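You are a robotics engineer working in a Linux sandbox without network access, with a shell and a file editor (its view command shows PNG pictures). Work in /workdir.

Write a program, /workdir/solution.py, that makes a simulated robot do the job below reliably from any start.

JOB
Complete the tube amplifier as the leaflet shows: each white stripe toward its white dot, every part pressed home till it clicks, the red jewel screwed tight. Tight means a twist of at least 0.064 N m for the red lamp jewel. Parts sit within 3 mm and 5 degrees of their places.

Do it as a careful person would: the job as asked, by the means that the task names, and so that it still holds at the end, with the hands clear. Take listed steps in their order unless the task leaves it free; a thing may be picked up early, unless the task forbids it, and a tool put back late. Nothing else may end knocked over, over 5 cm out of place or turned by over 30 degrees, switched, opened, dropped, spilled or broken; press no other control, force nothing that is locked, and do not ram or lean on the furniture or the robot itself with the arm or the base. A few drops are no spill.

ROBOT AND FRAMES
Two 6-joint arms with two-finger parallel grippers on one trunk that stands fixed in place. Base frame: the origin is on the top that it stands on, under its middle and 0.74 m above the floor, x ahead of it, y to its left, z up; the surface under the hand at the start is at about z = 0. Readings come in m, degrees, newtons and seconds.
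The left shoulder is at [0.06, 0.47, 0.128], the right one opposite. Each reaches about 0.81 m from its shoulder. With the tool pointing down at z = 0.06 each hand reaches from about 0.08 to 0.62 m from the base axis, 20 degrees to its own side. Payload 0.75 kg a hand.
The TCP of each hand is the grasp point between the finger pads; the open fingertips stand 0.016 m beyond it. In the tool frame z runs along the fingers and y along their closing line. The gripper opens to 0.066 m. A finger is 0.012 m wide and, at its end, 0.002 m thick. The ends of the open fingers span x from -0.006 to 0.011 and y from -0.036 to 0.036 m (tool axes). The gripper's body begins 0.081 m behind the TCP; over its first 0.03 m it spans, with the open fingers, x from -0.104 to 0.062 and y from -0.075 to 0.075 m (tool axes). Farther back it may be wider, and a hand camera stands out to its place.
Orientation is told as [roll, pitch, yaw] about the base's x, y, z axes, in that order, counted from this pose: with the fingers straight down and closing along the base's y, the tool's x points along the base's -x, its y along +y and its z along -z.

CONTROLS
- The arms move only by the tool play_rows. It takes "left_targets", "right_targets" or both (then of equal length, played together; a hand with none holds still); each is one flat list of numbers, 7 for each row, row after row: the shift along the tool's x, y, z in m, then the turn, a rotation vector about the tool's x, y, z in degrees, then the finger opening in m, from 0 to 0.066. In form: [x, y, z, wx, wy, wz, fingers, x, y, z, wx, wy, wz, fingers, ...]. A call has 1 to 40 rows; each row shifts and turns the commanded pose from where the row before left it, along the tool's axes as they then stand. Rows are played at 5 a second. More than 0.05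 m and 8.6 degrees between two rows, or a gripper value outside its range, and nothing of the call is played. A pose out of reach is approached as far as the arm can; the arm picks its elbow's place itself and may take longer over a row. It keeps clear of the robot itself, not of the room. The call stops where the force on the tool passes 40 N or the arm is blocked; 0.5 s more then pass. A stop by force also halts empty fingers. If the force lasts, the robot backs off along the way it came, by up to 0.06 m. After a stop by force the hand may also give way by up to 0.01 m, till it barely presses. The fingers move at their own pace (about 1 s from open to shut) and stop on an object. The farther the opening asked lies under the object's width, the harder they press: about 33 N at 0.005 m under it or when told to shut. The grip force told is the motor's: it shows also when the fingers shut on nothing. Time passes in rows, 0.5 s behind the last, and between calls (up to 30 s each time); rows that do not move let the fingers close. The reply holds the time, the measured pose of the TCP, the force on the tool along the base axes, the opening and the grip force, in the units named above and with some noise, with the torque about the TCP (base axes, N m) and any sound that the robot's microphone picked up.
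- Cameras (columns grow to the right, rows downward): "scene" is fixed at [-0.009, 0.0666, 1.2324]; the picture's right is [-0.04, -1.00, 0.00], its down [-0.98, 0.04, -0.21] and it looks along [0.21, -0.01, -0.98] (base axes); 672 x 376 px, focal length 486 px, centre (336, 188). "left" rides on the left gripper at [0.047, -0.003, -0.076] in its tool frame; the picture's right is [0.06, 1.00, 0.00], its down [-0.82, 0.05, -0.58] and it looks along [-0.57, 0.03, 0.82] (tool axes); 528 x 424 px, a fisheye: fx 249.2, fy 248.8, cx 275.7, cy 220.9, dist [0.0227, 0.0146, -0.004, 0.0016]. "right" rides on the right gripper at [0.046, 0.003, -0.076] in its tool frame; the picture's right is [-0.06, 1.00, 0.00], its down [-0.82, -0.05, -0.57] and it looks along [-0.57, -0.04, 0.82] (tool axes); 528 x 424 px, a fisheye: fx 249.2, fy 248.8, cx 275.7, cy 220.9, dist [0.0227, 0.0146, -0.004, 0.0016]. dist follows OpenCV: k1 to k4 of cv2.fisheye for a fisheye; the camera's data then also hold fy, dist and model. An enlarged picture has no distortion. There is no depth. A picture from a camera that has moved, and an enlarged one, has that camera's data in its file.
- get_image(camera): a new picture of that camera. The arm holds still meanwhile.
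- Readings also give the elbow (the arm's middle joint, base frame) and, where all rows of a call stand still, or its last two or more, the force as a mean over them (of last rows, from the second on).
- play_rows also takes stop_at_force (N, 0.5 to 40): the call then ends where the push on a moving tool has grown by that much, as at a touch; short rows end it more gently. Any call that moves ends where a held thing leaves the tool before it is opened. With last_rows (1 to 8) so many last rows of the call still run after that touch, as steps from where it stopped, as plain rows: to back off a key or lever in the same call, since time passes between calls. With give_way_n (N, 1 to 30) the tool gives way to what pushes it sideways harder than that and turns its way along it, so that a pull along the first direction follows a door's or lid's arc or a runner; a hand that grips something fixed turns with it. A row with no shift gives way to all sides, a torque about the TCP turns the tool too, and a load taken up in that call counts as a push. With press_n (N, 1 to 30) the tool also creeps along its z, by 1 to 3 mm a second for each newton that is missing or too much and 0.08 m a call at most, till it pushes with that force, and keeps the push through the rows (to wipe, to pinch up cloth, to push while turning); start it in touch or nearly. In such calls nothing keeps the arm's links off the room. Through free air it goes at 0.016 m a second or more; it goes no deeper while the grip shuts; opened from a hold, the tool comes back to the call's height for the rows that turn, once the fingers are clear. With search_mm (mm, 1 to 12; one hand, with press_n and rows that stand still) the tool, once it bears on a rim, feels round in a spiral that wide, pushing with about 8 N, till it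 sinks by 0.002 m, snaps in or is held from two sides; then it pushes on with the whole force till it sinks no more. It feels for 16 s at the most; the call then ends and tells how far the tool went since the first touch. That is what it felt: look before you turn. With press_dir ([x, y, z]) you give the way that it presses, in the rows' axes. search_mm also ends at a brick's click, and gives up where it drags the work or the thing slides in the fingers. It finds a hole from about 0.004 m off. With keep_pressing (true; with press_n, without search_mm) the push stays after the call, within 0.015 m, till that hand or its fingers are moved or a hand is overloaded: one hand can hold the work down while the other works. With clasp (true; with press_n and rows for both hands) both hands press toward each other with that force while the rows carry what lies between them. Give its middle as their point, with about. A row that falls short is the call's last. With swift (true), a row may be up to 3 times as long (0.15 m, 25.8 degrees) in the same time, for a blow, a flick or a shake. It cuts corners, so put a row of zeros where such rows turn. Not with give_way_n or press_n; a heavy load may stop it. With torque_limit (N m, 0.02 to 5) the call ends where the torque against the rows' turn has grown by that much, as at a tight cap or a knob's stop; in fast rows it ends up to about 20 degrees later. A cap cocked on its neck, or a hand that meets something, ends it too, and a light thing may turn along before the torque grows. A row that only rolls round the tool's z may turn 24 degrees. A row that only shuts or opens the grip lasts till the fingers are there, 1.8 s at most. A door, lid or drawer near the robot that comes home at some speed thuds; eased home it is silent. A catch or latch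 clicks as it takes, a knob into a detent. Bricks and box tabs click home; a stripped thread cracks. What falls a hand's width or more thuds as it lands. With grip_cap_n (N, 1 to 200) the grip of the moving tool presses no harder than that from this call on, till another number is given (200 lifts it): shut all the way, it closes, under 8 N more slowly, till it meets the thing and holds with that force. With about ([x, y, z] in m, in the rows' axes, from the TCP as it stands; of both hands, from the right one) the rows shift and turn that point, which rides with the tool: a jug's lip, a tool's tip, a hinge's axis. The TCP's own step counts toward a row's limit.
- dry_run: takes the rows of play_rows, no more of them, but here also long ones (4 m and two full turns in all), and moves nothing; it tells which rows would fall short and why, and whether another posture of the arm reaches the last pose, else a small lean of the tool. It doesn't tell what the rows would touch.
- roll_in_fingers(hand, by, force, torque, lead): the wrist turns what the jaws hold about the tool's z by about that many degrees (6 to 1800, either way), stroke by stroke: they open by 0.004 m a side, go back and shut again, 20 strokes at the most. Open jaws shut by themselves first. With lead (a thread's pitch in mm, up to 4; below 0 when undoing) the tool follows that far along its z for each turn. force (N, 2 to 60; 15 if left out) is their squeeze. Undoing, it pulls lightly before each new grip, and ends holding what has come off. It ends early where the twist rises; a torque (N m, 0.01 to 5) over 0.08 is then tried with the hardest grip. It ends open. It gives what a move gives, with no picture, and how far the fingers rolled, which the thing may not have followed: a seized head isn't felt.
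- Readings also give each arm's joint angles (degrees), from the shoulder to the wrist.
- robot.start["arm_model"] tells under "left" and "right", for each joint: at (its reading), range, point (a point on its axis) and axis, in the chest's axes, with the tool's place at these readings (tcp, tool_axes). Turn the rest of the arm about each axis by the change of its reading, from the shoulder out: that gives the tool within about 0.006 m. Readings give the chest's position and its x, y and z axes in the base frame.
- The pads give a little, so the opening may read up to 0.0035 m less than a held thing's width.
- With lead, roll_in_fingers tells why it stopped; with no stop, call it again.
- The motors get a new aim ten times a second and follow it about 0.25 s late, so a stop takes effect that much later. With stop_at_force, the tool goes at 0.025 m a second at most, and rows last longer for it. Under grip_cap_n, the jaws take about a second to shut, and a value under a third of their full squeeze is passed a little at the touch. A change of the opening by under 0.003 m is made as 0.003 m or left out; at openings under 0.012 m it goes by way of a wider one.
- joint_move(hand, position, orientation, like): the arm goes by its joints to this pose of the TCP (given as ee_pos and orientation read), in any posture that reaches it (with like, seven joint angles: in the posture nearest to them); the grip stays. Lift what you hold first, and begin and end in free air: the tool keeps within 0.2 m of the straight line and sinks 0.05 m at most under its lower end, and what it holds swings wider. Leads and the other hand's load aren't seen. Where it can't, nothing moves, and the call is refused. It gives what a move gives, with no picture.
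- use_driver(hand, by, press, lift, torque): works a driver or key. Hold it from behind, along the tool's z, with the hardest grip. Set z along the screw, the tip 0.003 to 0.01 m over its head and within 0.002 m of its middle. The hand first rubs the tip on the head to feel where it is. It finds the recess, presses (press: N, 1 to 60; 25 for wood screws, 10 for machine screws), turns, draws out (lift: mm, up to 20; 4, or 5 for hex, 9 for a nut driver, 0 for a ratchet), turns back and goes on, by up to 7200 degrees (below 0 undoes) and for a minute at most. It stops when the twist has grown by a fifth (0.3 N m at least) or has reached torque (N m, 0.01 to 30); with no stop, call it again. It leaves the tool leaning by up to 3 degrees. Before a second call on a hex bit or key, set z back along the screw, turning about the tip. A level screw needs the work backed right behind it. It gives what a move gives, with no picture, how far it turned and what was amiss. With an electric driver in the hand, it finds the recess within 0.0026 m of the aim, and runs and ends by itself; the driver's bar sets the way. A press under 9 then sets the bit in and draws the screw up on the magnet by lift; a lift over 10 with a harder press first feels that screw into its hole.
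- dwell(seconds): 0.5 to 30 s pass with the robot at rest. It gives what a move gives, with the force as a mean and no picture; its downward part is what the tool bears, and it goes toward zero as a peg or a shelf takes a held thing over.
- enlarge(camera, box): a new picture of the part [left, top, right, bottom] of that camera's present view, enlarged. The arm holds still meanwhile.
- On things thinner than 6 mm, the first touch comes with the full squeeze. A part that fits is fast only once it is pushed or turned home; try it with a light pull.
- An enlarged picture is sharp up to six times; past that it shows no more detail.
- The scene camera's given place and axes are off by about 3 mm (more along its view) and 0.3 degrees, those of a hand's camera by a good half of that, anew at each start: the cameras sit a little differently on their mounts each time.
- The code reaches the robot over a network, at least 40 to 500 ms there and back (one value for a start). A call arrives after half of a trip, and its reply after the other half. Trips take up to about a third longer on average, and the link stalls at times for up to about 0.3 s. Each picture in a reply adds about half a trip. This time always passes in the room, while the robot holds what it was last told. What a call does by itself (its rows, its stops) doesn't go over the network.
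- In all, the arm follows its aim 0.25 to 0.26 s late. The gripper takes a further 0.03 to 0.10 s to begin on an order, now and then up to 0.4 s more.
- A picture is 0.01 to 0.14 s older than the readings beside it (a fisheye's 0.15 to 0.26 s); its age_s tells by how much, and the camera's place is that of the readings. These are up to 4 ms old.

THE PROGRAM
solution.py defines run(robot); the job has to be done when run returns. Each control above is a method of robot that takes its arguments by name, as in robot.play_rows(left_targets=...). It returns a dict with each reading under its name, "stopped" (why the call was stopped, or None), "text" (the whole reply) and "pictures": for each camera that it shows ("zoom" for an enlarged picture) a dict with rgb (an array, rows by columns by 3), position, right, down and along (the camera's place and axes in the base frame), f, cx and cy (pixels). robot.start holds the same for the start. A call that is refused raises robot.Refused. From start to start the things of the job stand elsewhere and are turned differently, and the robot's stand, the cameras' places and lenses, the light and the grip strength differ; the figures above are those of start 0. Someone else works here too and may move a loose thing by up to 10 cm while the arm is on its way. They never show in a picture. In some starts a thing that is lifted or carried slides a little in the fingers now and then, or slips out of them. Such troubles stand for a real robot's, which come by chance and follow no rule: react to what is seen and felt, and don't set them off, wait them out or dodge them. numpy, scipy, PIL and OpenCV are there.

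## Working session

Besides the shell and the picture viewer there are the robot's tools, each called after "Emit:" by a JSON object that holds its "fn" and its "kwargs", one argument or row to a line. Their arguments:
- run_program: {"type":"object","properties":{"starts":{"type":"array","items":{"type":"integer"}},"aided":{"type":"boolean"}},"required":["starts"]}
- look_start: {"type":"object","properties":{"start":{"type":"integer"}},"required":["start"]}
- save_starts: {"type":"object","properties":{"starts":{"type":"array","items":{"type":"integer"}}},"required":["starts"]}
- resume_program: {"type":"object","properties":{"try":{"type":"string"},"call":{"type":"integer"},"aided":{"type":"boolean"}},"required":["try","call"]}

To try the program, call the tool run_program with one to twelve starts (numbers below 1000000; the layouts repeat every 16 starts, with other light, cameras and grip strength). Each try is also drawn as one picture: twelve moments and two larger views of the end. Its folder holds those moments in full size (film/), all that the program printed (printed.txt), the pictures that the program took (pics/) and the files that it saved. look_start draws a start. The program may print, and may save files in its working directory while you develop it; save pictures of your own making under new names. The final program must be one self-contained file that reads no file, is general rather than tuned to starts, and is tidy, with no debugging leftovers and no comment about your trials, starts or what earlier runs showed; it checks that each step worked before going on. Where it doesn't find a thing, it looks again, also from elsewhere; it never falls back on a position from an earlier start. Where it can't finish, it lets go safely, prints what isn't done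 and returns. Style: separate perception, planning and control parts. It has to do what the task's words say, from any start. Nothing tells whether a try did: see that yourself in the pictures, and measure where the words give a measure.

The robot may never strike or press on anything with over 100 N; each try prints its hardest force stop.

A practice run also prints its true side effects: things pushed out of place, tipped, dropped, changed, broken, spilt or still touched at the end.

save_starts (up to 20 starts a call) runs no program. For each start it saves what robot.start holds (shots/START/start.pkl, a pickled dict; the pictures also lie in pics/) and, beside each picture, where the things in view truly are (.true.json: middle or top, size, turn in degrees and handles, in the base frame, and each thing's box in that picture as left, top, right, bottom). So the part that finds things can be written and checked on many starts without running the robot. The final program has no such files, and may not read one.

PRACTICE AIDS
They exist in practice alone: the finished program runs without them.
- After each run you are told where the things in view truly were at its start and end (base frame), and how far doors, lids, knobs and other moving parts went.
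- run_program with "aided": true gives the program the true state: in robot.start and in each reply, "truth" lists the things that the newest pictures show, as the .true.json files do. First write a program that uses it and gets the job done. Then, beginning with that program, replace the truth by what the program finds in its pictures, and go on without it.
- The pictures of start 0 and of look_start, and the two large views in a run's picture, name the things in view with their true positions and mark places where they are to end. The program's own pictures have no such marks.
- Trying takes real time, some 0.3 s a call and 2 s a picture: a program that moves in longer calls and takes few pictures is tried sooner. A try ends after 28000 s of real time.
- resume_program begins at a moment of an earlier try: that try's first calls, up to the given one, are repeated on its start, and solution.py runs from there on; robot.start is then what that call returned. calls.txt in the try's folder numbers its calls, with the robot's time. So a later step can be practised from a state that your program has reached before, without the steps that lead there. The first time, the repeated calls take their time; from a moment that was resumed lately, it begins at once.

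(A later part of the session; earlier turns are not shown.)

View /workdir/pics/scenes0.png

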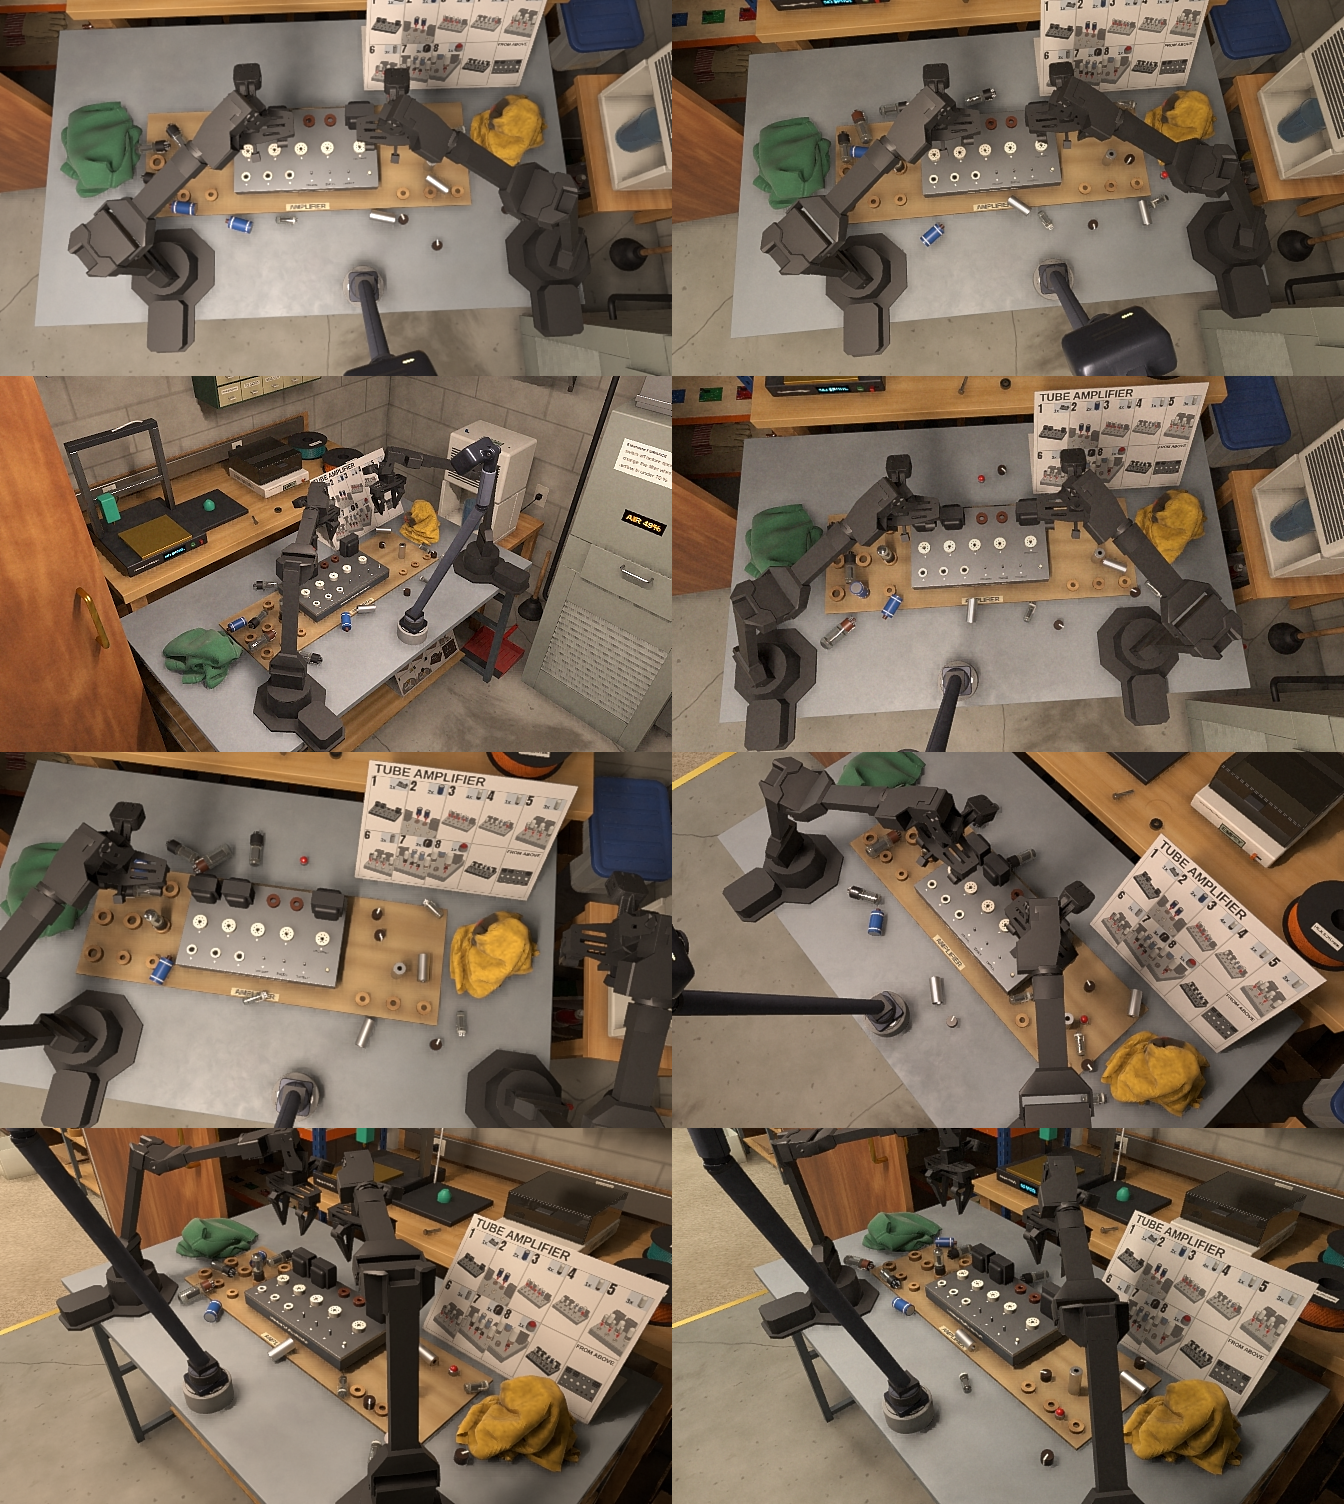

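View /workdir/pics/scenes1.png

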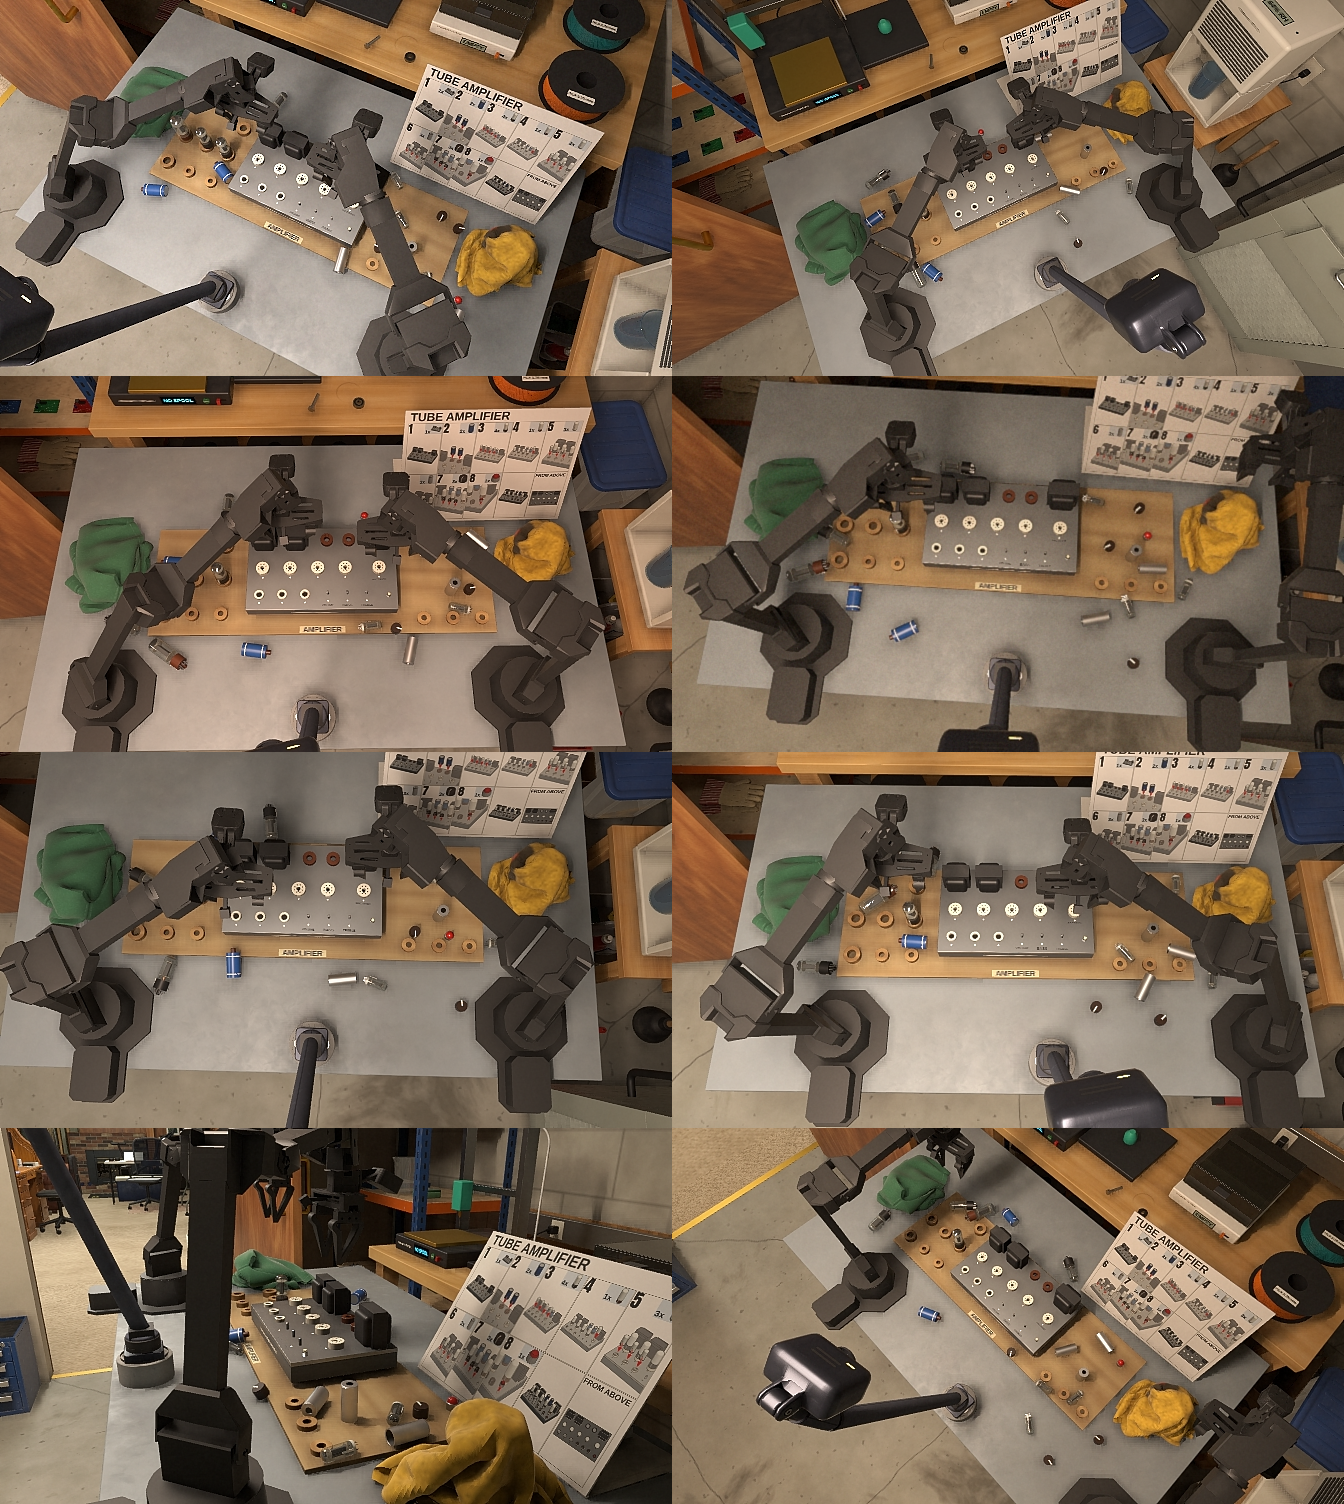

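```bash
cd /workdir; python3 - <<'E'
import pickle,numpy as np
np.set_printoptions(precision=3,suppress=True,linewidth=200)
for i in range(16):
    s=pickle.load(open(f'shots/{i}/start.pkl','rb'))
    p=s['pictures']
    print(i,p['scene']['position'],p['scene']['along'],p['scene']['f'],p['scene']['rgb'].shape,p['scene'].get('model'),'|',p['left']['f'],p['left']['rgb'].shape,p['left'].get('model'),p['left']['cx'],p['left']['cy'])
    print('    ',s['left_ee_pos'],s['left_orientation'],s['right_ee_pos'],s['right_orientation'],s['chest position'],s['arm_model']['left']['point'][0],s['arm_model']['right']['point'][0])
E
```

```text
0 [-0.009  0.067  1.232] [ 0.211 -0.009 -0.978] 486.0 (376, 672, 3) None | 249.2 (424, 528, 3) fisheye 275.7 220.9
     [0.2854, 0.2104, 0.311] [0.7, 0.7, -0.1] [0.2807, -0.0631, 0.2779] [-1.0, 0.6, 0.5] [-0.0, 0.0001, 0.1283] [0.06, 0.47, -0.048] [0.06, -0.47, -0.048]
1 [-0.076  0.121  1.176] [ 0.264 -0.026 -0.964] 451.2 (376, 672, 3) None | 249.2 (424, 528, 3) fisheye 275.7 220.9
     [0.2774, 0.2206, 0.3018] [0.7, 0.8, -0.2] [0.2861, -0.0307, 0.2509] [-1.1, 0.6, 0.5] [-0.0, -0.0, 0.1281] [0.06, 0.47, -0.048] [0.06, -0.47, -0.048]
2 [-0.719  1.008  1.246] [ 0.581 -0.532 -0.616] 516.5 (376, 672, 3) None | 249.2 (424, 528, 3) fisheye 275.7 220.9
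     [0.3384, 0.1007, 0.2513] [1.0, 0.8, -0.3] [0.3043, -0.1801, 0.2835] [-0.8, 0.7, 0.3] [0.0001, 0.0001, 0.1278] [0.06, 0.47, -0.048] [0.06, -0.47, -0.048]
3 [-0.002 -0.122  1.212] [ 0.246 -0.016 -0.969] 453.5 (376, 672, 3) None | 249.2 (424, 528, 3) fisheye 275.7 220.9
     [0.344, 0.0774, 0.2515] [1.0, 0.8, -0.4] [0.3107, -0.2802, 0.2888] [-0.6, 0.9, 0.1] [0.0001, 0.0001, 0.128] [0.06, 0.47, -0.048] [0.06, -0.47, -0.048]
4 [ 0.054 -0.072  1.153] [ 0.263  0.036 -0.964] 501.2 (376, 672, 3) None | 249.2 (424, 528, 3) fisheye 275.7 220.9
     [0.3436, 0.3394, 0.2541] [0.4, 0.9, 0.0] [0.3002, -0.4698, 0.324] [-0.1, 1.0, 0.4] [0.0, 0.0001, 0.1281] [0.06, 0.47, -0.048] [0.06, -0.47, -0.048]
5 [ 0.06  -0.364  1.133] [ 0.233  0.269 -0.935] 485.7 (376, 672, 3) None | 249.2 (424, 528, 3) fisheye 275.7 220.9
     [0.2786, 0.0754, 0.2766] [1.0, 0.6, -0.3] [0.3089, -0.1708, 0.2527] [-0.9, 0.7, 0.3] [-0.0, -0.0001, 0.128] [0.06, 0.47, -0.048] [0.06, -0.47, -0.048]
6 [-0.299 -0.71   0.749] [ 0.552  0.581 -0.597] 484.0 (376, 672, 3) None | 249.2 (424, 528, 3) fisheye 275.7 220.9
     [0.3357, 0.1103, 0.2513] [1.1, 0.8, -0.2] [0.3307, -0.1187, 0.2519] [-0.8, 0.8, 0.5] [0.0, 0.0, 0.1281] [0.06, 0.47, -0.048] [0.06, -0.47, -0.048]
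7 [-0.246 -0.604  0.757] [ 0.512  0.589 -0.625] 458.6 (376, 672, 3) None | 249.2 (424, 528, 3) fisheye 275.7 220.9
     [0.3249, 0.2647, 0.2831] [0.7, 0.8, -0.1] [0.3482, -0.0543, 0.2509] [-1.0, 0.8, 0.5] [0.0001, 0.0002, 0.1279] [0.06, 0.47, -0.048] [0.06, -0.47, -0.048]
8 [-0.009 -0.332  1.122] [ 0.325  0.157 -0.932] 434.8 (376, 672, 3) None | 249.2 (424, 528, 3) fisheye 275.7 220.9
     [0.347, 0.0664, 0.2504] [1.1, 0.8, -0.3] [0.285, -0.2108, 0.307] [-0.6, 0.7, 0.2] [-0.0001, -0.0, 0.1279] [0.06, 0.47, -0.048] [0.06, -0.47, -0.048]
9 [-0.05   0.168  1.172] [ 0.286 -0.135 -0.949] 373.1 (376, 672, 3) None | 249.2 (424, 528, 3) fisheye 275.7 220.9
     [0.3305, 0.126, 0.2524] [0.9, 0.7, -0.2] [0.3382, -0.1009, 0.2513] [-1.0, 0.8, 0.4] [0.0001, 0.0, 0.128] [0.06, 0.47, -0.048] [0.06, -0.47, -0.048]
10 [-0.098 -0.048  1.221] [ 0.368 -0.003 -0.93 ] 516.5 (376, 672, 3) None | 249.2 (424, 528, 3) fisheye 275.7 220.9
     [0.3492, 0.0522, 0.2533] [0.7, 0.5, -0.4] [0.308, -0.1735, 0.253] [-0.9, 0.7, 0.3] [-0.0001, -0.0001, 0.128] [0.06, 0.47, -0.048] [0.06, -0.47, -0.048]
11 [-0.053 -0.018  1.22 ] [ 0.257  0.015 -0.966] 516.5 (376, 672, 3) None | 249.2 (424, 528, 3) fisheye 275.7 220.9
     [0.2921, 0.2005, 0.2901] [0.9, 0.7, -0.1] [0.3965, -0.4716, 0.285] [0.0, 1.1, 0.0] [0.0, -0.0, 0.1279] [0.06, 0.47, -0.048] [0.06, -0.47, -0.048]
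12 [ 0.014 -0.054  1.193] [ 0.183  0.004 -0.983] 516.5 (376, 672, 3) None | 249.2 (424, 528, 3) fisheye 275.7 220.9
     [0.2568, 0.1334, 0.3007] [0.9, 0.5, -0.2] [0.3272, -0.1333, 0.2523] [-0.9, 0.7, 0.3] [0.0001, 0.0, 0.128] [0.06, 0.47, -0.048] [0.06, -0.47, -0.048]
13 [-0.132  0.098  1.18 ] [ 0.339  0.003 -0.941] 516.5 (376, 672, 3) None | 249.2 (424, 528, 3) fisheye 275.7 220.9
     [0.2881, 0.3042, 0.3136] [0.7, 0.8, -0.1] [0.2855, -0.0307, 0.2516] [-1.1, 0.6, 0.5] [-0.0001, 0.0, 0.128] [0.06, 0.47, -0.048] [0.06, -0.47, -0.048]
14 [ 0.028 -0.966  0.438] [ 0.325  0.886 -0.33 ] 516.5 (376, 672, 3) None | 249.2 (424, 528, 3) fisheye 275.7 220.9
     [0.2766, 0.0829, 0.2886] [1.0, 0.6, -0.3] [0.3184, -0.1511, 0.2524] [-0.9, 0.8, 0.5] [-0.0, 0.0002, 0.1278] [0.06, 0.47, -0.048] [0.06, -0.47, -0.048]
15 [-0.034 -0.22   1.156] [ 0.248  0.258 -0.934] 403.5 (376, 672, 3) None | 249.2 (424, 528, 3) fisheye 275.7 220.9
     [0.4018, 0.4414, 0.2747] [0.0, 1.1, 0.0] [0.3004, -0.47, 0.3241] [0.1, 1.0, 0.2] [0.0, -0.0002, 0.1279] [0.06, 0.47, -0.048] [0.06, -0.47, -0.048]
```

```bash
cd /workdir; cat > solution.py <<'E'
import numpy as np, json
from PIL import Image
def run(robot):
    s=robot.start
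    print({k:v for k,v in s.items() if k not in('pictures','arm_model','text')})
    print([m for m in dir(robot) if not m.startswith('_')])
    for i,b in enumerate([[355,5,580,150],[362,20,472,90],[466,25,576,105],[355,70,465,135],[460,80,570,150],[175,110,350,240],[180,180,270,240],[260,190,350,250],[350,140,460,260],[160,60,330,140]]):
        r=robot.enlarge(camera='scene',box=b)
        z=r['pictures']['zoom']
        print(i,z['rgb'].shape,{k:v for k,v in z.items() if k!='rgb'}, r['t'])
    print(r['text'])
    print(r.keys())
E
```

```text
(no output)
```

Emit:
{"fn": "run_program", "kwargs": {
  "starts": [4],
  "aided": true
}}

```text
start 4: the program crashed; ended at 0 s after 1 calls; force stops 0; side effects: none; picture: runs/003_start4/film.png
truly, at the start (base frame, m): amplifier chassis middle [0.347, 0.13, 0.069], turned -90.0 degrees; small tube middle [0.197, 0.127, 0.019], turned 25.0 degrees; small tube middle [0.208, -0.343, 0.01], turned 7.0 degrees; small tube middle [0.466, -0.254, 0.019], turned 142.0 degrees; blue capacitor middle [0.231, 0.346, 0.025], turned 73.0 degrees; blue capacitor middle [0.459, 0.453, 0.025], turned 100.0 degrees; brown rectifier tube middle [0.517, 0.292, 0.017], turned -137.0 degrees; black power tube middle [0.335, 0.375, 0.058], turned -113.0 degrees; black power tube middle [0.527, 0.37, 0.015], turned -31.0 degrees; black power tube middle [0.409, 0.444, 0.024], turned 18.0 degrees; black power tube middle [0.56, 0.193, 0.015], turned -84.0 degrees; tube shield middle [0.155, -0.131, 0.013], turned 76.0 degrees; tube shield middle [0.3, -0.185, 0.04], turned -78.0 degrees; tube shield middle [0.319, -0.244, 0.022], turned -87.0 degrees; pointer knob middle [0.384, -0.135, 0.019], turned -61.0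 degrees; pointer knob middle [0.152, -0.291, 0.01], turned 70.0 degrees
truly, at the end (base frame, m): amplifier chassis middle [0.347, 0.13, 0.069], turned -90.0 degrees; small tube middle [0.197, 0.127, 0.019], turned 25.0 degrees; small tube middle [0.208, -0.343, 0.01], turned 7.0 degrees; small tube middle [0.466, -0.254, 0.019], turned 142.0 degrees; blue capacitor middle [0.231, 0.346, 0.025], turned 73.0 degrees; blue capacitor middle [0.459, 0.453, 0.025], turned 100.0 degrees; brown rectifier tube middle [0.517, 0.292, 0.017], turned -137.0 degrees; black power tube middle [0.335, 0.375, 0.058], turned -113.0 degrees; black power tube middle [0.527, 0.37, 0.015], turned -31.0 degrees; black power tube middle [0.409, 0.444, 0.024], turned 18.0 degrees; black power tube middle [0.56, 0.193, 0.015], turned -84.0 degrees; tube shield middle [0.155, -0.131, 0.013], turned 76.0 degrees; tube shield middle [0.3, -0.185, 0.04], turned -78.0 degrees; tube shield middle [0.319, -0.244, 0.022], turned -87.0 degrees; pointer knob middle [0.384, -0.135, 0.019], turned -61.0 degrees; pointer knob middle [0.152, -0.291, 0.01], turned 70.0 degrees
 [0.208, -0.343, 0.01], 'size': [0.021, 0.021, 0.057], 'yaw': 7.0, 'tilt': 90, 'foot_top_z': [0.0, 0.021]}, {'name': 'small tube', 'centre': [0.466, -0.254, 0.019], 'size': [0.021, 0.021, 0.057], 'yaw': 142.0, 'tilt': 90, 'foot_top_z': [0.007, 0.031]}, {'name': 'blue capacitor', 'centre': [0.231, 0.346, 0.025], 'size': [0.032, 0.032, 0.067], 'yaw': 73.0, 'tilt': 90, 'foot_top_z': [0.006, 0.043]}, {'name': 'blue capacitor', 'centre': [0.459, 0.453, 0.025], 'size': [0.032, 0.032, 0.067], 'yaw': 100.0, 'tilt': 90, 'foot_top_z': [0.006, 0.044]}, {'name': 'brown rectifier tube', 'centre': [0.517, 0.292, 0.017], 'size': [0.035, 0.035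, 0.107], 'yaw': -137.0, 'tilt': 90, 'foot_top_z': [-0.007, 0.041]}, {'name': 'black power tube', 'centre': [0.335, 0.375, 0.058], 'size': [0.032, 0.032, 0.093], 'yaw': -113.0, 'tilt': 0, 'foot_top_z': [0.011, 0.104]}, {'name': 'black power tube', 'centre': [0.527, 0.37, 0.015], 'size': [0.032, 0.032, 0.093], 'yaw': -31.0, 'tilt': 92, 'foot_top_z': [-0.005, 0.036]}, {'name': 'black power tube', 'centre': [0.409, 0.444, 0.024], 'size': [0.032, 0.032, 0.093], 'yaw': 18.0, 'tilt': 92, 'foot_top_z': [0.004, 0.045]}, {'name': 'black power tube', 'centre': [0.56, 0.193, 0.015], 'size': [0.032, 0.032, 0.093], 'yaw': -84.0, 'tilt': 92, 'foot_top_z': [-0.005, 0.036]}, {'name': 'tube shield', 'centre': [0.155, -0.131, 0.013], 'size': [0.027, 0.026, 0.062], 'yaw': 76.0, 'tilt': 90, 'foot_top_z': [-0.005, 0.031]}, {'name': 'tube shield', 'centre': [0.3, -0.185, 0.04], 'size': [0.027, 0.026, 0.062], 'yaw': -78.0, 'tilt': 0, 'foot_top_z': [0.009, 0.071]}, {'name': 'tube shield', 'centre': [0.319, -0.244, 0.022], 'size': [0.027, 0.026, 0.062], 'yaw': -87.0, 'tilt': 90, 'foot_top_z': [0.009, 0.035]}, {'name': 'pointer knob', 'centre': [0.384, -0.135, 0.019], 'size': [0.026, 0.026, 0.019], 'yaw': -61.0, 'tilt': 0, 'foot_top_z': [0.009, 0.028]}, {'name': 'pointer knob', 'centre': [0.152, -0.291, 0.01], 'size': [0.026, 0.026, 0.019], 'yaw': 70.0, 'tilt': 0, 'foot_top_z': [0.0, 0.019]}]}
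['Refused', 'start']
Traceback (most recent call last):
  File "solution.py", line 10, in run
    print(i,z['rgb'].shape,{k:v for k,v in z.items() if k!='rgb'}, r['t'])
                                                                   ~^^^^^
KeyError: 't'
```

```bash
cd /workdir; sed -i "s/, r\['t'\])/)/" solution.py; ls -R runs/003_start4; cat runs/003_start4/calls.txt
```

```text
runs/003_start4:
calls.txt
film
film.png
pics
printed.txt
solution.py

runs/003_start4/film:
00_0s.png
01_0s.png
02_0s.png
03_0s.png
04_0s.png
05_0s.png
06_0s.png
07_0s.png
08_0s.png
09_0s.png
10_0s.png
11_0s.png

runs/003_start4/pics:
000_left.json
000_left.png
000_right.json
000_right.png
000_scene.json
000_scene.png
001_zoom.json
001_zoom.png
1 0.1 s enlarge
```

Emit:
{"fn": "run_program", "kwargs": {
  "starts": [4]
}}

```text
start 4: the program ran to its end; ended at 3 s after 10 calls; force stops 0; side effects: none; picture: runs/004_start4/film.png
truly, at the start (base frame, m): amplifier chassis middle [0.347, 0.13, 0.069], turned -90.0 degrees; small tube middle [0.197, 0.127, 0.019], turned 25.0 degrees; small tube middle [0.208, -0.343, 0.01], turned 7.0 degrees; small tube middle [0.466, -0.254, 0.019], turned 142.0 degrees; blue capacitor middle [0.231, 0.346, 0.025], turned 73.0 degrees; blue capacitor middle [0.459, 0.453, 0.025], turned 100.0 degrees; brown rectifier tube middle [0.517, 0.292, 0.017], turned -137.0 degrees; black power tube middle [0.335, 0.375, 0.058], turned -113.0 degrees; black power tube middle [0.527, 0.37, 0.015], turned -31.0 degrees; black power tube middle [0.409, 0.444, 0.024], turned 18.0 degrees; black power tube middle [0.56, 0.193, 0.015], turned -84.0 degrees; tube shield middle [0.155, -0.131, 0.013], turned 76.0 degrees; tube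 shield middle [0.3, -0.185, 0.04], turned -78.0 degrees; tube shield middle [0.319, -0.244, 0.022], turned -87.0 degrees; pointer knob middle [0.384, -0.135, 0.019], turned -61.0 degrees; pointer knob middle [0.152, -0.291, 0.01], turned 70.0 degrees
truly, at the end (base frame, m): amplifier chassis middle [0.347, 0.13, 0.069], turned -90.0 degrees; small tube middle [0.197, 0.127, 0.019], turned 25.0 degrees; small tube middle [0.208, -0.343, 0.01], turned 7.0 degrees; small tube middle [0.466, -0.254, 0.019], turned 142.0 degrees; blue capacitor middle [0.231, 0.346, 0.025], turned 73.0 degrees; blue capacitor middle [0.459, 0.453, 0.025], turned 100.0 degrees; brown rectifier tube middle [0.517, 0.292, 0.017], turned -137.0 degrees; black power tube middle [0.335, 0.375, 0.058], turned -113.0 degrees; black power tube middle [0.527, 0.37, 0.015], turned -31.0 degrees; black power tube middle [0.409, 0.444, 0.024], turned 18.0 degrees; black power tube middle [0.56, 0.193, 0.015], turned -84.0 degrees; tube shield middle [0.155, -0.131, 0.013], turned 76.0 degrees; tube shield middle [0.3, -0.185, 0.04], turned -78.0 degrees; tube shield middle [0.319, -0.244, 0.022], turned -87.0 degrees; pointer knob middle [0.384, -0.135, 0.019], turned -61.0 degrees; pointer knob middle [0.152, -0.291, 0.01], turned 70.0 degrees
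 0.0365, -0.9641]), 'f': 1299.7, 'cx': -5.0, 'cy': 474.5, 'age_s': 0.065}
1 (376, 672, 3) {'position': array([ 0.0544, -0.0719,  1.1533]), 'right': array([ 0.1374, -0.9905,  0.    ]), 'down': array([-0.9549, -0.1325, -0.2657]), 'along': array([ 0.2631,  0.0365, -0.9641]), 'f': 2692.2, 'cx': -99.1, 'cy': 902.4, 'age_s': 0.048}
2 (376, 672, 3) {'position': array([ 0.0544, -0.0719,  1.1533]), 'right': array([ 0.1374, -0.9905,  0.    ]), 'down': array([-0.9549, -0.1325, -0.2657]), 'along': array([ 0.2631,  0.0365, -0.9641]), 'f': 2355.6, 'cx': -533.5, 'cy': 766.1, 'age_s': 0.042}
3 (376, 672, 3) {'position': array([ 0.0544, -0.0719,  1.1533]), 'right': array([ 0.1374, -0.9905,  0.    ]), 'down': array([-0.9549, -0.1325, -0.2657]), 'along': array([ 0.2631,  0.0365, -0.9641]), 'f': 2899.2, 'cx': -92.1, 'cy': 682.6, 'age_s': 0.092}
4 (376, 672, 3) {'position': array([ 0.0544, -0.0719,  1.1533]), 'right': array([ 0.1374, -0.9905,  0.    ]), 'down': array([-0.9549, -0.1325, -0.2657]), 'along': array([ 0.2631,  0.0365, -0.9641]), 'f': 2692.2, 'cx': -625.5, 'cy': 580.1, 'age_s': 0.075}
5 (376, 672, 3) {'position': array([ 0.0544, -0.0719,  1.1533]), 'right': array([ 0.1374, -0.9905,  0.    ]), 'down': array([-0.9549, -0.1325, -0.2657]), 'along': array([ 0.2631,  0.0365, -0.9641]), 'f': 1449.6, 'cx': 548.6, 'cy': 225.6, 'age_s': 0.068}
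6 (376, 672, 3) {'position': array([ 0.0544, -0.0719,  1.1533]), 'right': array([ 0.1374, -0.9905,  0.    ]), 'down': array([-0.9549, -0.1325, -0.2657]), 'along': array([ 0.2631,  0.0365, -0.9641]), 'f': 3140.8, 'cx': 1031.6, 'cy': 50.1, 'age_s': 0.051}
7 (376, 672, 3) {'position': array([ 0.0544, -0.0719,  1.1533]), 'right': array([ 0.1374, -0.9905,  0.    ]), 'down': array([-0.9549, -0.1325, -0.2657]), 'along': array([ 0.2631,  0.0365, -0.9641]), 'f': 3140.8, 'cx': 530.3, 'cy': -12.5, 'age_s': 0.101}
8 (376, 672, 3) {'position': array([ 0.0544, -0.0719,  1.1533]), 'right': array([ 0.1374, -0.9905,  0.    ]), 'down': array([-0.9549, -0.1325, -0.2657]), 'along': array([ 0.2631,  0.0365, -0.9641]), 'f': 1570.4, 'cx': 119.8, 'cy': 150.4, 'age_s': 0.038}
9 (376, 672, 3) {'position': array([ 0.0544, -0.0719,  1.1533]), 'right': array([ 0.1374, -0.9905,  0.    ]), 'down': array([-0.9549, -0.1325, -0.2657]), 'along': array([ 0.2631,  0.0365, -0.9641]), 'f': 1981.2, 'cx': 695.7, 'cy': 535.9, 'age_s': 0.088}
3.95 times; it has an f, cx and cy of its own
dict_keys(['stopped', 'text', '3.95 times; it has an f, cx and cy of its own', 'pictures'])
```

```bash
cd /workdir; python3 - <<'E'
from PIL import Image
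def sheet(fs,out,cols=2):
    ims=[Image.open(f) for f in fs]
    w=max(i.width for i in ims);h=max(i.height for i in ims)
    W=Image.new('RGB',(w*cols,h*((len(ims)+cols-1)//cols)))
    for i,m in enumerate(ims): W.paste(m,((i%cols)*w,(i//cols)*h))
    W.save(out)
d='runs/004_start4/pics/'
sheet([d+f'{i:03d}_zoom.png' for i in (2,3,4,5)],'pics/a.png')
sheet([d+f'{i:03d}_zoom.png' for i in (1,6,7,8,9,10)],'pics/b.png')
E
```

```text
(no output)
```

View /workdir/pics/a.png

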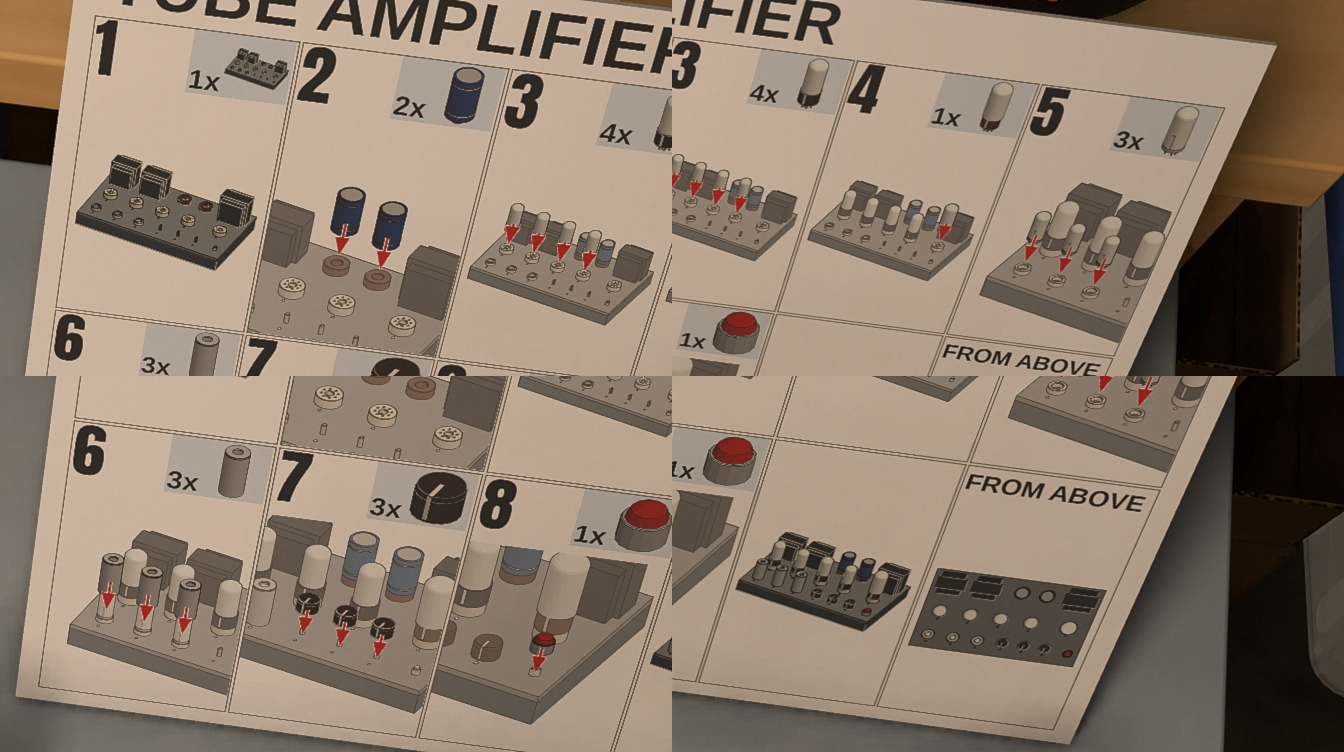

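View /workdir/pics/b.png

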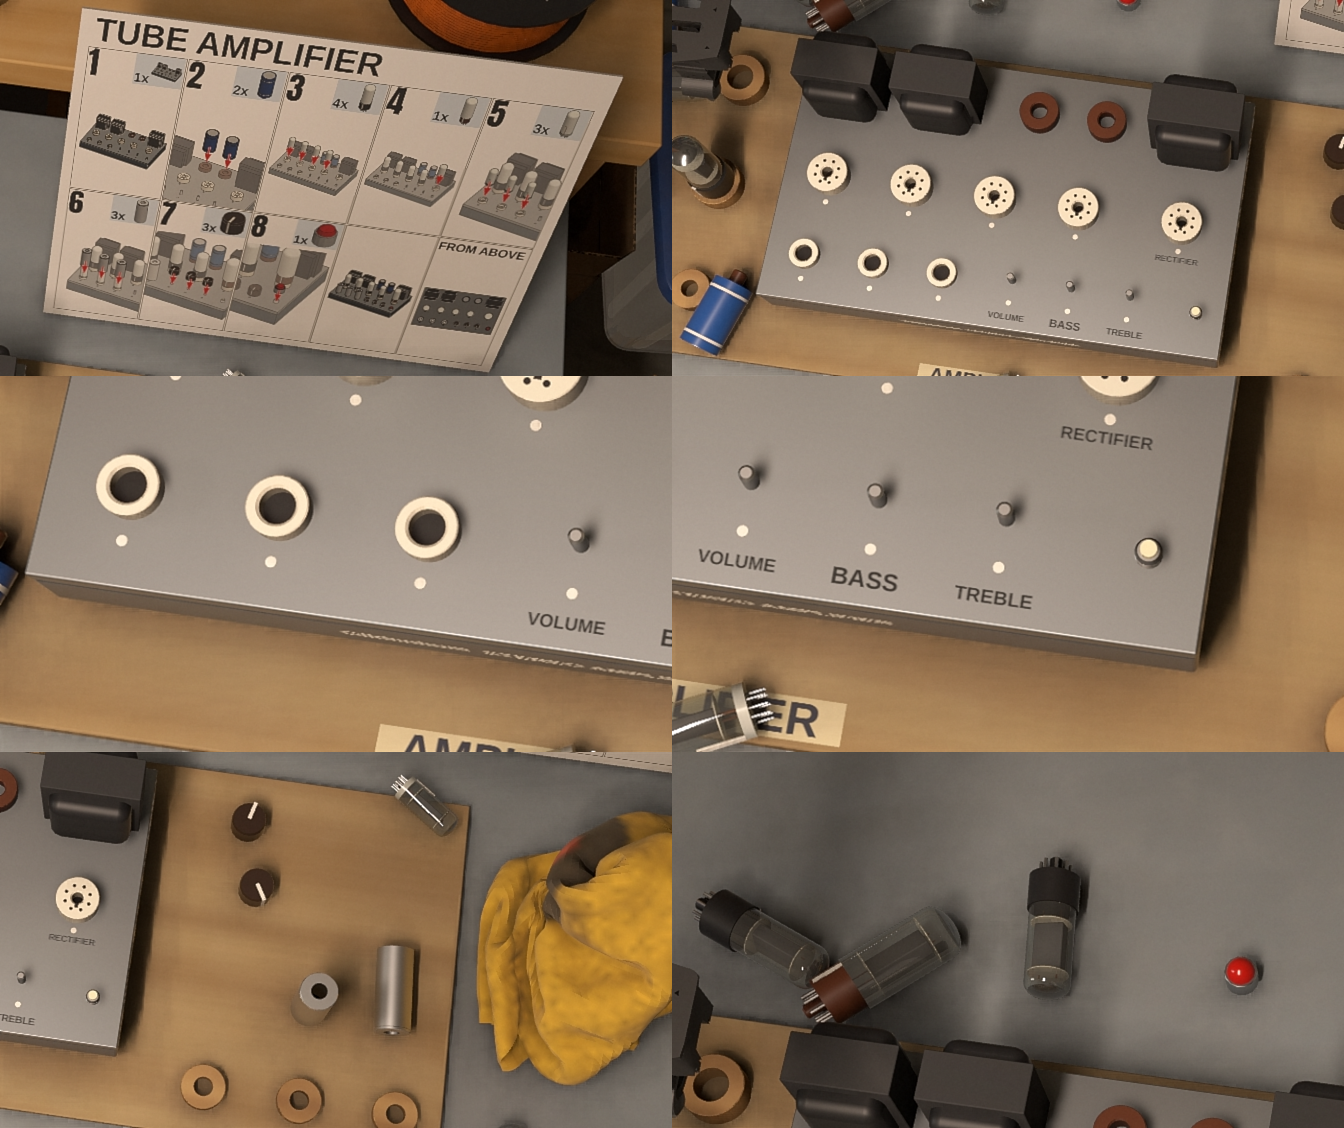

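```bash
mkdir -p /workdir/dev; cd /workdir; cat > dev/util.py <<'E'
from PIL import Image
import numpy as np, json, glob, os
def sheet(fs,out,cols=2,scale=1.0):
    ims=[Image.open(f) if isinstance(f,str) else (Image.fromarray(f) if isinstance(f,np.ndarray) else f) for f in fs]
    if scale!=1: ims=[i.resize((int(i.width*scale),int(i.height*scale)),Image.LANCZOS) for i in ims]
    w=max(i.width for i in ims);h=max(i.height for i in ims)
    W=Image.new('RGB',(w*cols,h*((len(ims)+cols-1)//cols)))
    for i,m in enumerate(ims): W.paste(m.convert('RGB'),((i%cols)*w,(i//cols)*h))
    W.save(out)
def loadpic(f):
    p=json.load(open(f[:-4]+'.json')); p={k:(np.array(v) if isinstance(v,list) else v) for k,v in p.items()}
    p['rgb']=np.array(Image.open(f).convert('RGB')); return p
def last(pat=''):
    return sorted(glob.glob('/workdir/runs/*'+pat))[-1]
E
cat > solution.py <<'E'
import numpy as np, json, time, os
from scipy.spatial.transform import Rotation as Rot
R0=np.diag([-1.,1,-1])
def pose(r,h):
    T=np.eye(4); T[:3,:3]=Rot.from_euler('xyz',r[h+'_orientation'],degrees=True).as_matrix()@R0; T[:3,3]=r[h+'_ee_pos']; return T
def rows(A,B,g,step=0.04,astep=8):
    d=B[:3,3]-A[:3,3]; w=Rot.from_matrix(A[:3,:3].T@B[:3,:3]).as_rotvec()
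    n=max(1,int(np.ceil(max(np.linalg.norm(d)/step,np.degrees(np.linalg.norm(w))/astep))))
    out=[];R=A[:3,:3]
    for i in range(n):
        out+=list(R.T@d/n)+list(np.degrees(w)/n)+[g]; R=R@Rot.from_rotvec(w/n).as_matrix()
    return [float(x) for x in out]
def mk(p,rpy):
    T=np.eye(4); T[:3,:3]=Rot.from_euler('xyz',rpy,degrees=True).as_matrix()@R0; T[:3,3]=p; return T
def run(robot):
    print(os.getcwd(), os.listdir('.'), os.path.exists('/workdir/dev/util.py'), os.cpu_count())
    s=robot.start
    t0=time.time()
    def show(tag,r,h='left'):
        print(tag,'wall %.1f'%(time.time()-t0),r.get('t'),r[h+'_ee_pos'],r[h+'_orientation'],r[h+'_force'],r[h+'_joint angles'],r['stopped'],list(r.get('pictures',{})))
    r=robot.play_rows(left_targets=[0,0,0,0,0,0,0.066]); print(r['text']); show('zero',r)
    for i in range(3):
        r=robot.play_rows(left_targets=[0,0,0,0,0,0,0.066]); show('zero',r)
    for i in range(8):
        r=robot.play_rows(left_targets=[0.001,0,0,0,0,0,0.066]); show('x+1',r)
    for i in range(8):
        r=robot.play_rows(left_targets=[-0.001,0,0,0,0,0,0.066]); show('x-1',r)
    for i in range(6):
        r=robot.play_rows(left_targets=[0,0,0.002,0,0,0,0.066]); show('z+2',r)
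    for i in range(6):
        r=robot.play_rows(left_targets=[0,0,-0.002,0,0,0,0.066]); show('z-2',r)
    r=robot.dwell(seconds=2); show('dwell',r)
    r=robot.joint_move(hand='left',position=[0.25,0.2,0.2],orientation=[0,0,0]); print(r['text']); show('jm',r)
    r=robot.play_rows(left_targets=[0,0,0,0,0,0,0.066]); show('zero',r)
    r=robot.get_image(camera='left'); print(r['text'], r.keys(), time.time()-t0)
    r=robot.enlarge(camera='left',box=[176,60,376,220]); print(r['text'], time.time()-t0, {k:v for k,v in r['pictures']['zoom'].items() if k!='rgb'},r['pictures']['zoom']['rgb'].shape)
    r=robot.dry_run(left_targets=[0,-0.6,0,0,0,0,0.066]); print(r['text'], time.time()-t0)
    r=robot.play_rows(left_targets=[0,0,-0.005,0,0,0,0.066]*10+[0,0,0.005,0,0,0,0.0]*10+[0,0,0,0,0,0,0.0]*20); show('40rows',r)
    r=robot.get_image(camera='left'); print(time.time()-t0)
E
```

```text
(no output)
```

Emit:
{"fn": "run_program", "kwargs": {
  "starts": [4]
}}

```text
start 4: the program ran to its end; ended at 42 s after 40 calls; force stops 0; side effects: none; picture: runs/005_start4/film.png
truly, at the start (base frame, m): amplifier chassis middle [0.347, 0.13, 0.069], turned -90.0 degrees; small tube middle [0.197, 0.127, 0.019], turned 25.0 degrees; small tube middle [0.208, -0.343, 0.01], turned 7.0 degrees; small tube middle [0.466, -0.254, 0.019], turned 142.0 degrees; blue capacitor middle [0.231, 0.346, 0.025], turned 73.0 degrees; blue capacitor middle [0.459, 0.453, 0.025], turned 100.0 degrees; brown rectifier tube middle [0.517, 0.292, 0.017], turned -137.0 degrees; black power tube middle [0.335, 0.375, 0.058], turned -113.0 degrees; black power tube middle [0.527, 0.37, 0.015], turned -31.0 degrees; black power tube middle [0.409, 0.444, 0.024], turned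 18.0 degrees; black power tube middle [0.56, 0.193, 0.015], turned -84.0 degrees; tube shield middle [0.155, -0.131, 0.013], turned 76.0 degrees; tube shield middle [0.3, -0.185, 0.04], turned -78.0 degrees; tube shield middle [0.319, -0.244, 0.022], turned -87.0 degrees; pointer knob middle [0.384, -0.135, 0.019], turned -61.0 degrees; pointer knob middle [0.152, -0.291, 0.01], turned 70.0 degrees
truly, at the end (base frame, m): amplifier chassis middle [0.347, 0.13, 0.069], turned -90.0 degrees; small tube middle [0.197, 0.127, 0.019], turned 25.0 degrees; small tube middle [0.208, -0.343, 0.01], turned 7.0 degrees; small tube middle [0.466, -0.254, 0.019], turned 142.0 degrees; blue capacitor middle [0.231, 0.346, 0.025], turned 73.0 degrees; blue capacitor middle [0.459, 0.453, 0.025], turned 100.0 degrees; brown rectifier tube middle [0.517, 0.292, 0.017], turned -137.0 degrees; black power tube middle [0.335, 0.375, 0.058], turned -113.0 degrees; black power tube middle [0.527, 0.37, 0.015], turned -31.0 degrees; black power tube middle [0.409, 0.444, 0.024], turned 18.0 degrees; black power tube middle [0.56, 0.193, 0.015], turned -84.0 degrees; tube shield middle [0.155, -0.131, 0.013], turned 76.0 degrees; tube shield middle [0.3, -0.185, 0.04], turned -78.0 degrees; tube shield middle [0.319, -0.244, 0.022], turned -87.0 degrees; pointer knob middle [0.384, -0.135, 0.019], turned -61.0 degrees; pointer knob middle [0.152, -0.291, 0.01], turned 70.0 degrees
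0.3428, 0.3379, 0.245] [0.3, 0.5, 0.0] [0.5, -0.5, 0.1] [25.1, -8.5, 0.0, 96.3, -0.1, 92.8, 25.0] None []
z-2 wall 24.0 24.4 [0.342, 0.3386, 0.2449] [0.5, 0.8, 0.0] [-1.2, 0.3, -1.4] [25.1, -8.5, 0.0, 96.3, -0.1, 93.1, 25.0] None []
z-2 wall 24.8 25.2 [0.3413, 0.3387, 0.2468] [0.6, 1.0, 0.0] [-2.8, 0.6, -1.3] [25.0, -8.5, 0.0, 96.0, -0.1, 93.7, 25.0] None []
z-2 wall 25.7 26.1 [0.3414, 0.3388, 0.2483] [0.5, 0.9, 0.0] [-2.4, 1.1, -2.6] [25.0, -8.5, 0.0, 95.7, -0.1, 93.9, 25.0] None []
z-2 wall 26.8 27.0 [0.3411, 0.3391, 0.25] [0.6, 1.0, 0.0] [-3.2, 0.5, -2.4] [25.0, -8.5, 0.0, 95.3, -0.1, 94.3, 25.0] None []
z-2 wall 27.7 27.8 [0.3412, 0.339, 0.2523] [0.6, 1.0, 0.0] [-2.6, 0.9, -1.9] [25.0, -8.5, 0.0, 94.9, -0.1, 94.7, 25.0] None []
dwell wall 30.1 30.5 [0.3415, 0.339, 0.2527] [0.5, 0.9, 0.0] [-2.7, 0.1, -2.0] [25.0, -8.4, 0.0, 94.8, -0.1, 94.7, 24.9] None []
t: 32.0
left_ee_pos: [0.2507, 0.2014, 0.1979]
left_orientation: [0.4, 0.2, -0.1]
left_force: [1.1, -0.1, 1.2]
left_ft_torque: [0.04, 0.05, -0.06]
left_finger_gap: 0.066
left_finger_force: 0.1
left_joint angles: [54.6, -5.0, 0.0, 101.6, 0.0, 84.0, 54.5]
left_elbow: [0.079, 0.4429, 0.4319]
right_ee_pos: [0.3002, -0.47, 0.324]
right_orientation: [-0.1, 0.9, 0.3]
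right_force: [-0.2, 0.0, 0.1]
right_ft_torque: [-0.04, 0.0, -0.02]
right_finger_gap: 0.066
right_finger_force: 0.1
right_joint angles: [0.1, -19.1, 0.0, 91.1, -0.1, 108.9, -0.3]
right_elbow: [0.0179, -0.4699, 0.4311]
chest position: [0.0, 0.0001, 0.1281]
chest axes: [[1.0, 0.0, 0.0], [0.0, 1.0, 0.0], [0.0, 0.0, 1.0]]
jm wall 31.5 32.0 [0.2507, 0.2014, 0.1979] [0.4, 0.2, -0.1] [1.1, -0.1, 1.2] [54.6, -5.0, 0.0, 101.6, 0.0, 84.0, 54.5] None []
zero wall 32.5 32.8 [0.2507, 0.2014, 0.1975] [0.5, 0.3, 0.1] [0.9, 0.5, 0.1] [54.7, -5.0, 0.0, 101.6, 0.0, 83.9, 54.7] None []
taken dict_keys(['stopped', 'text', 'taken', 'pictures']) 33.36447334289551
2.16 times; it has an f, cx and cy of its own 34.2128119468689 {'position': array([0.2038, 0.198 , 0.2739]), 'right': array([-0.0604,  0.9981,  0.0104]), 'down': array([0.8196, 0.0436, 0.5713]), 'along': array([ 0.5699,  0.043 , -0.8207]), 'f': 539.0, 'cx': 262.9, 'cy': 477.6, 'age_s': 0.237} (528, 528, 3)
left hand would fall short: row 1 (row 1: the arm is stretched; short by 0.362 m and 0.0 degrees; no clear posture reaches the last pose from here) 34.5829541683197
40rows wall 42.8 42.2 [0.2497, 0.201, 0.1976] [0.5, 0.4, 0.1] [0.1, 0.2, 1.4] [54.7, -4.9, 0.0, 101.6, 0.1, 84.0, 54.8] None []
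43.9005765914917
```

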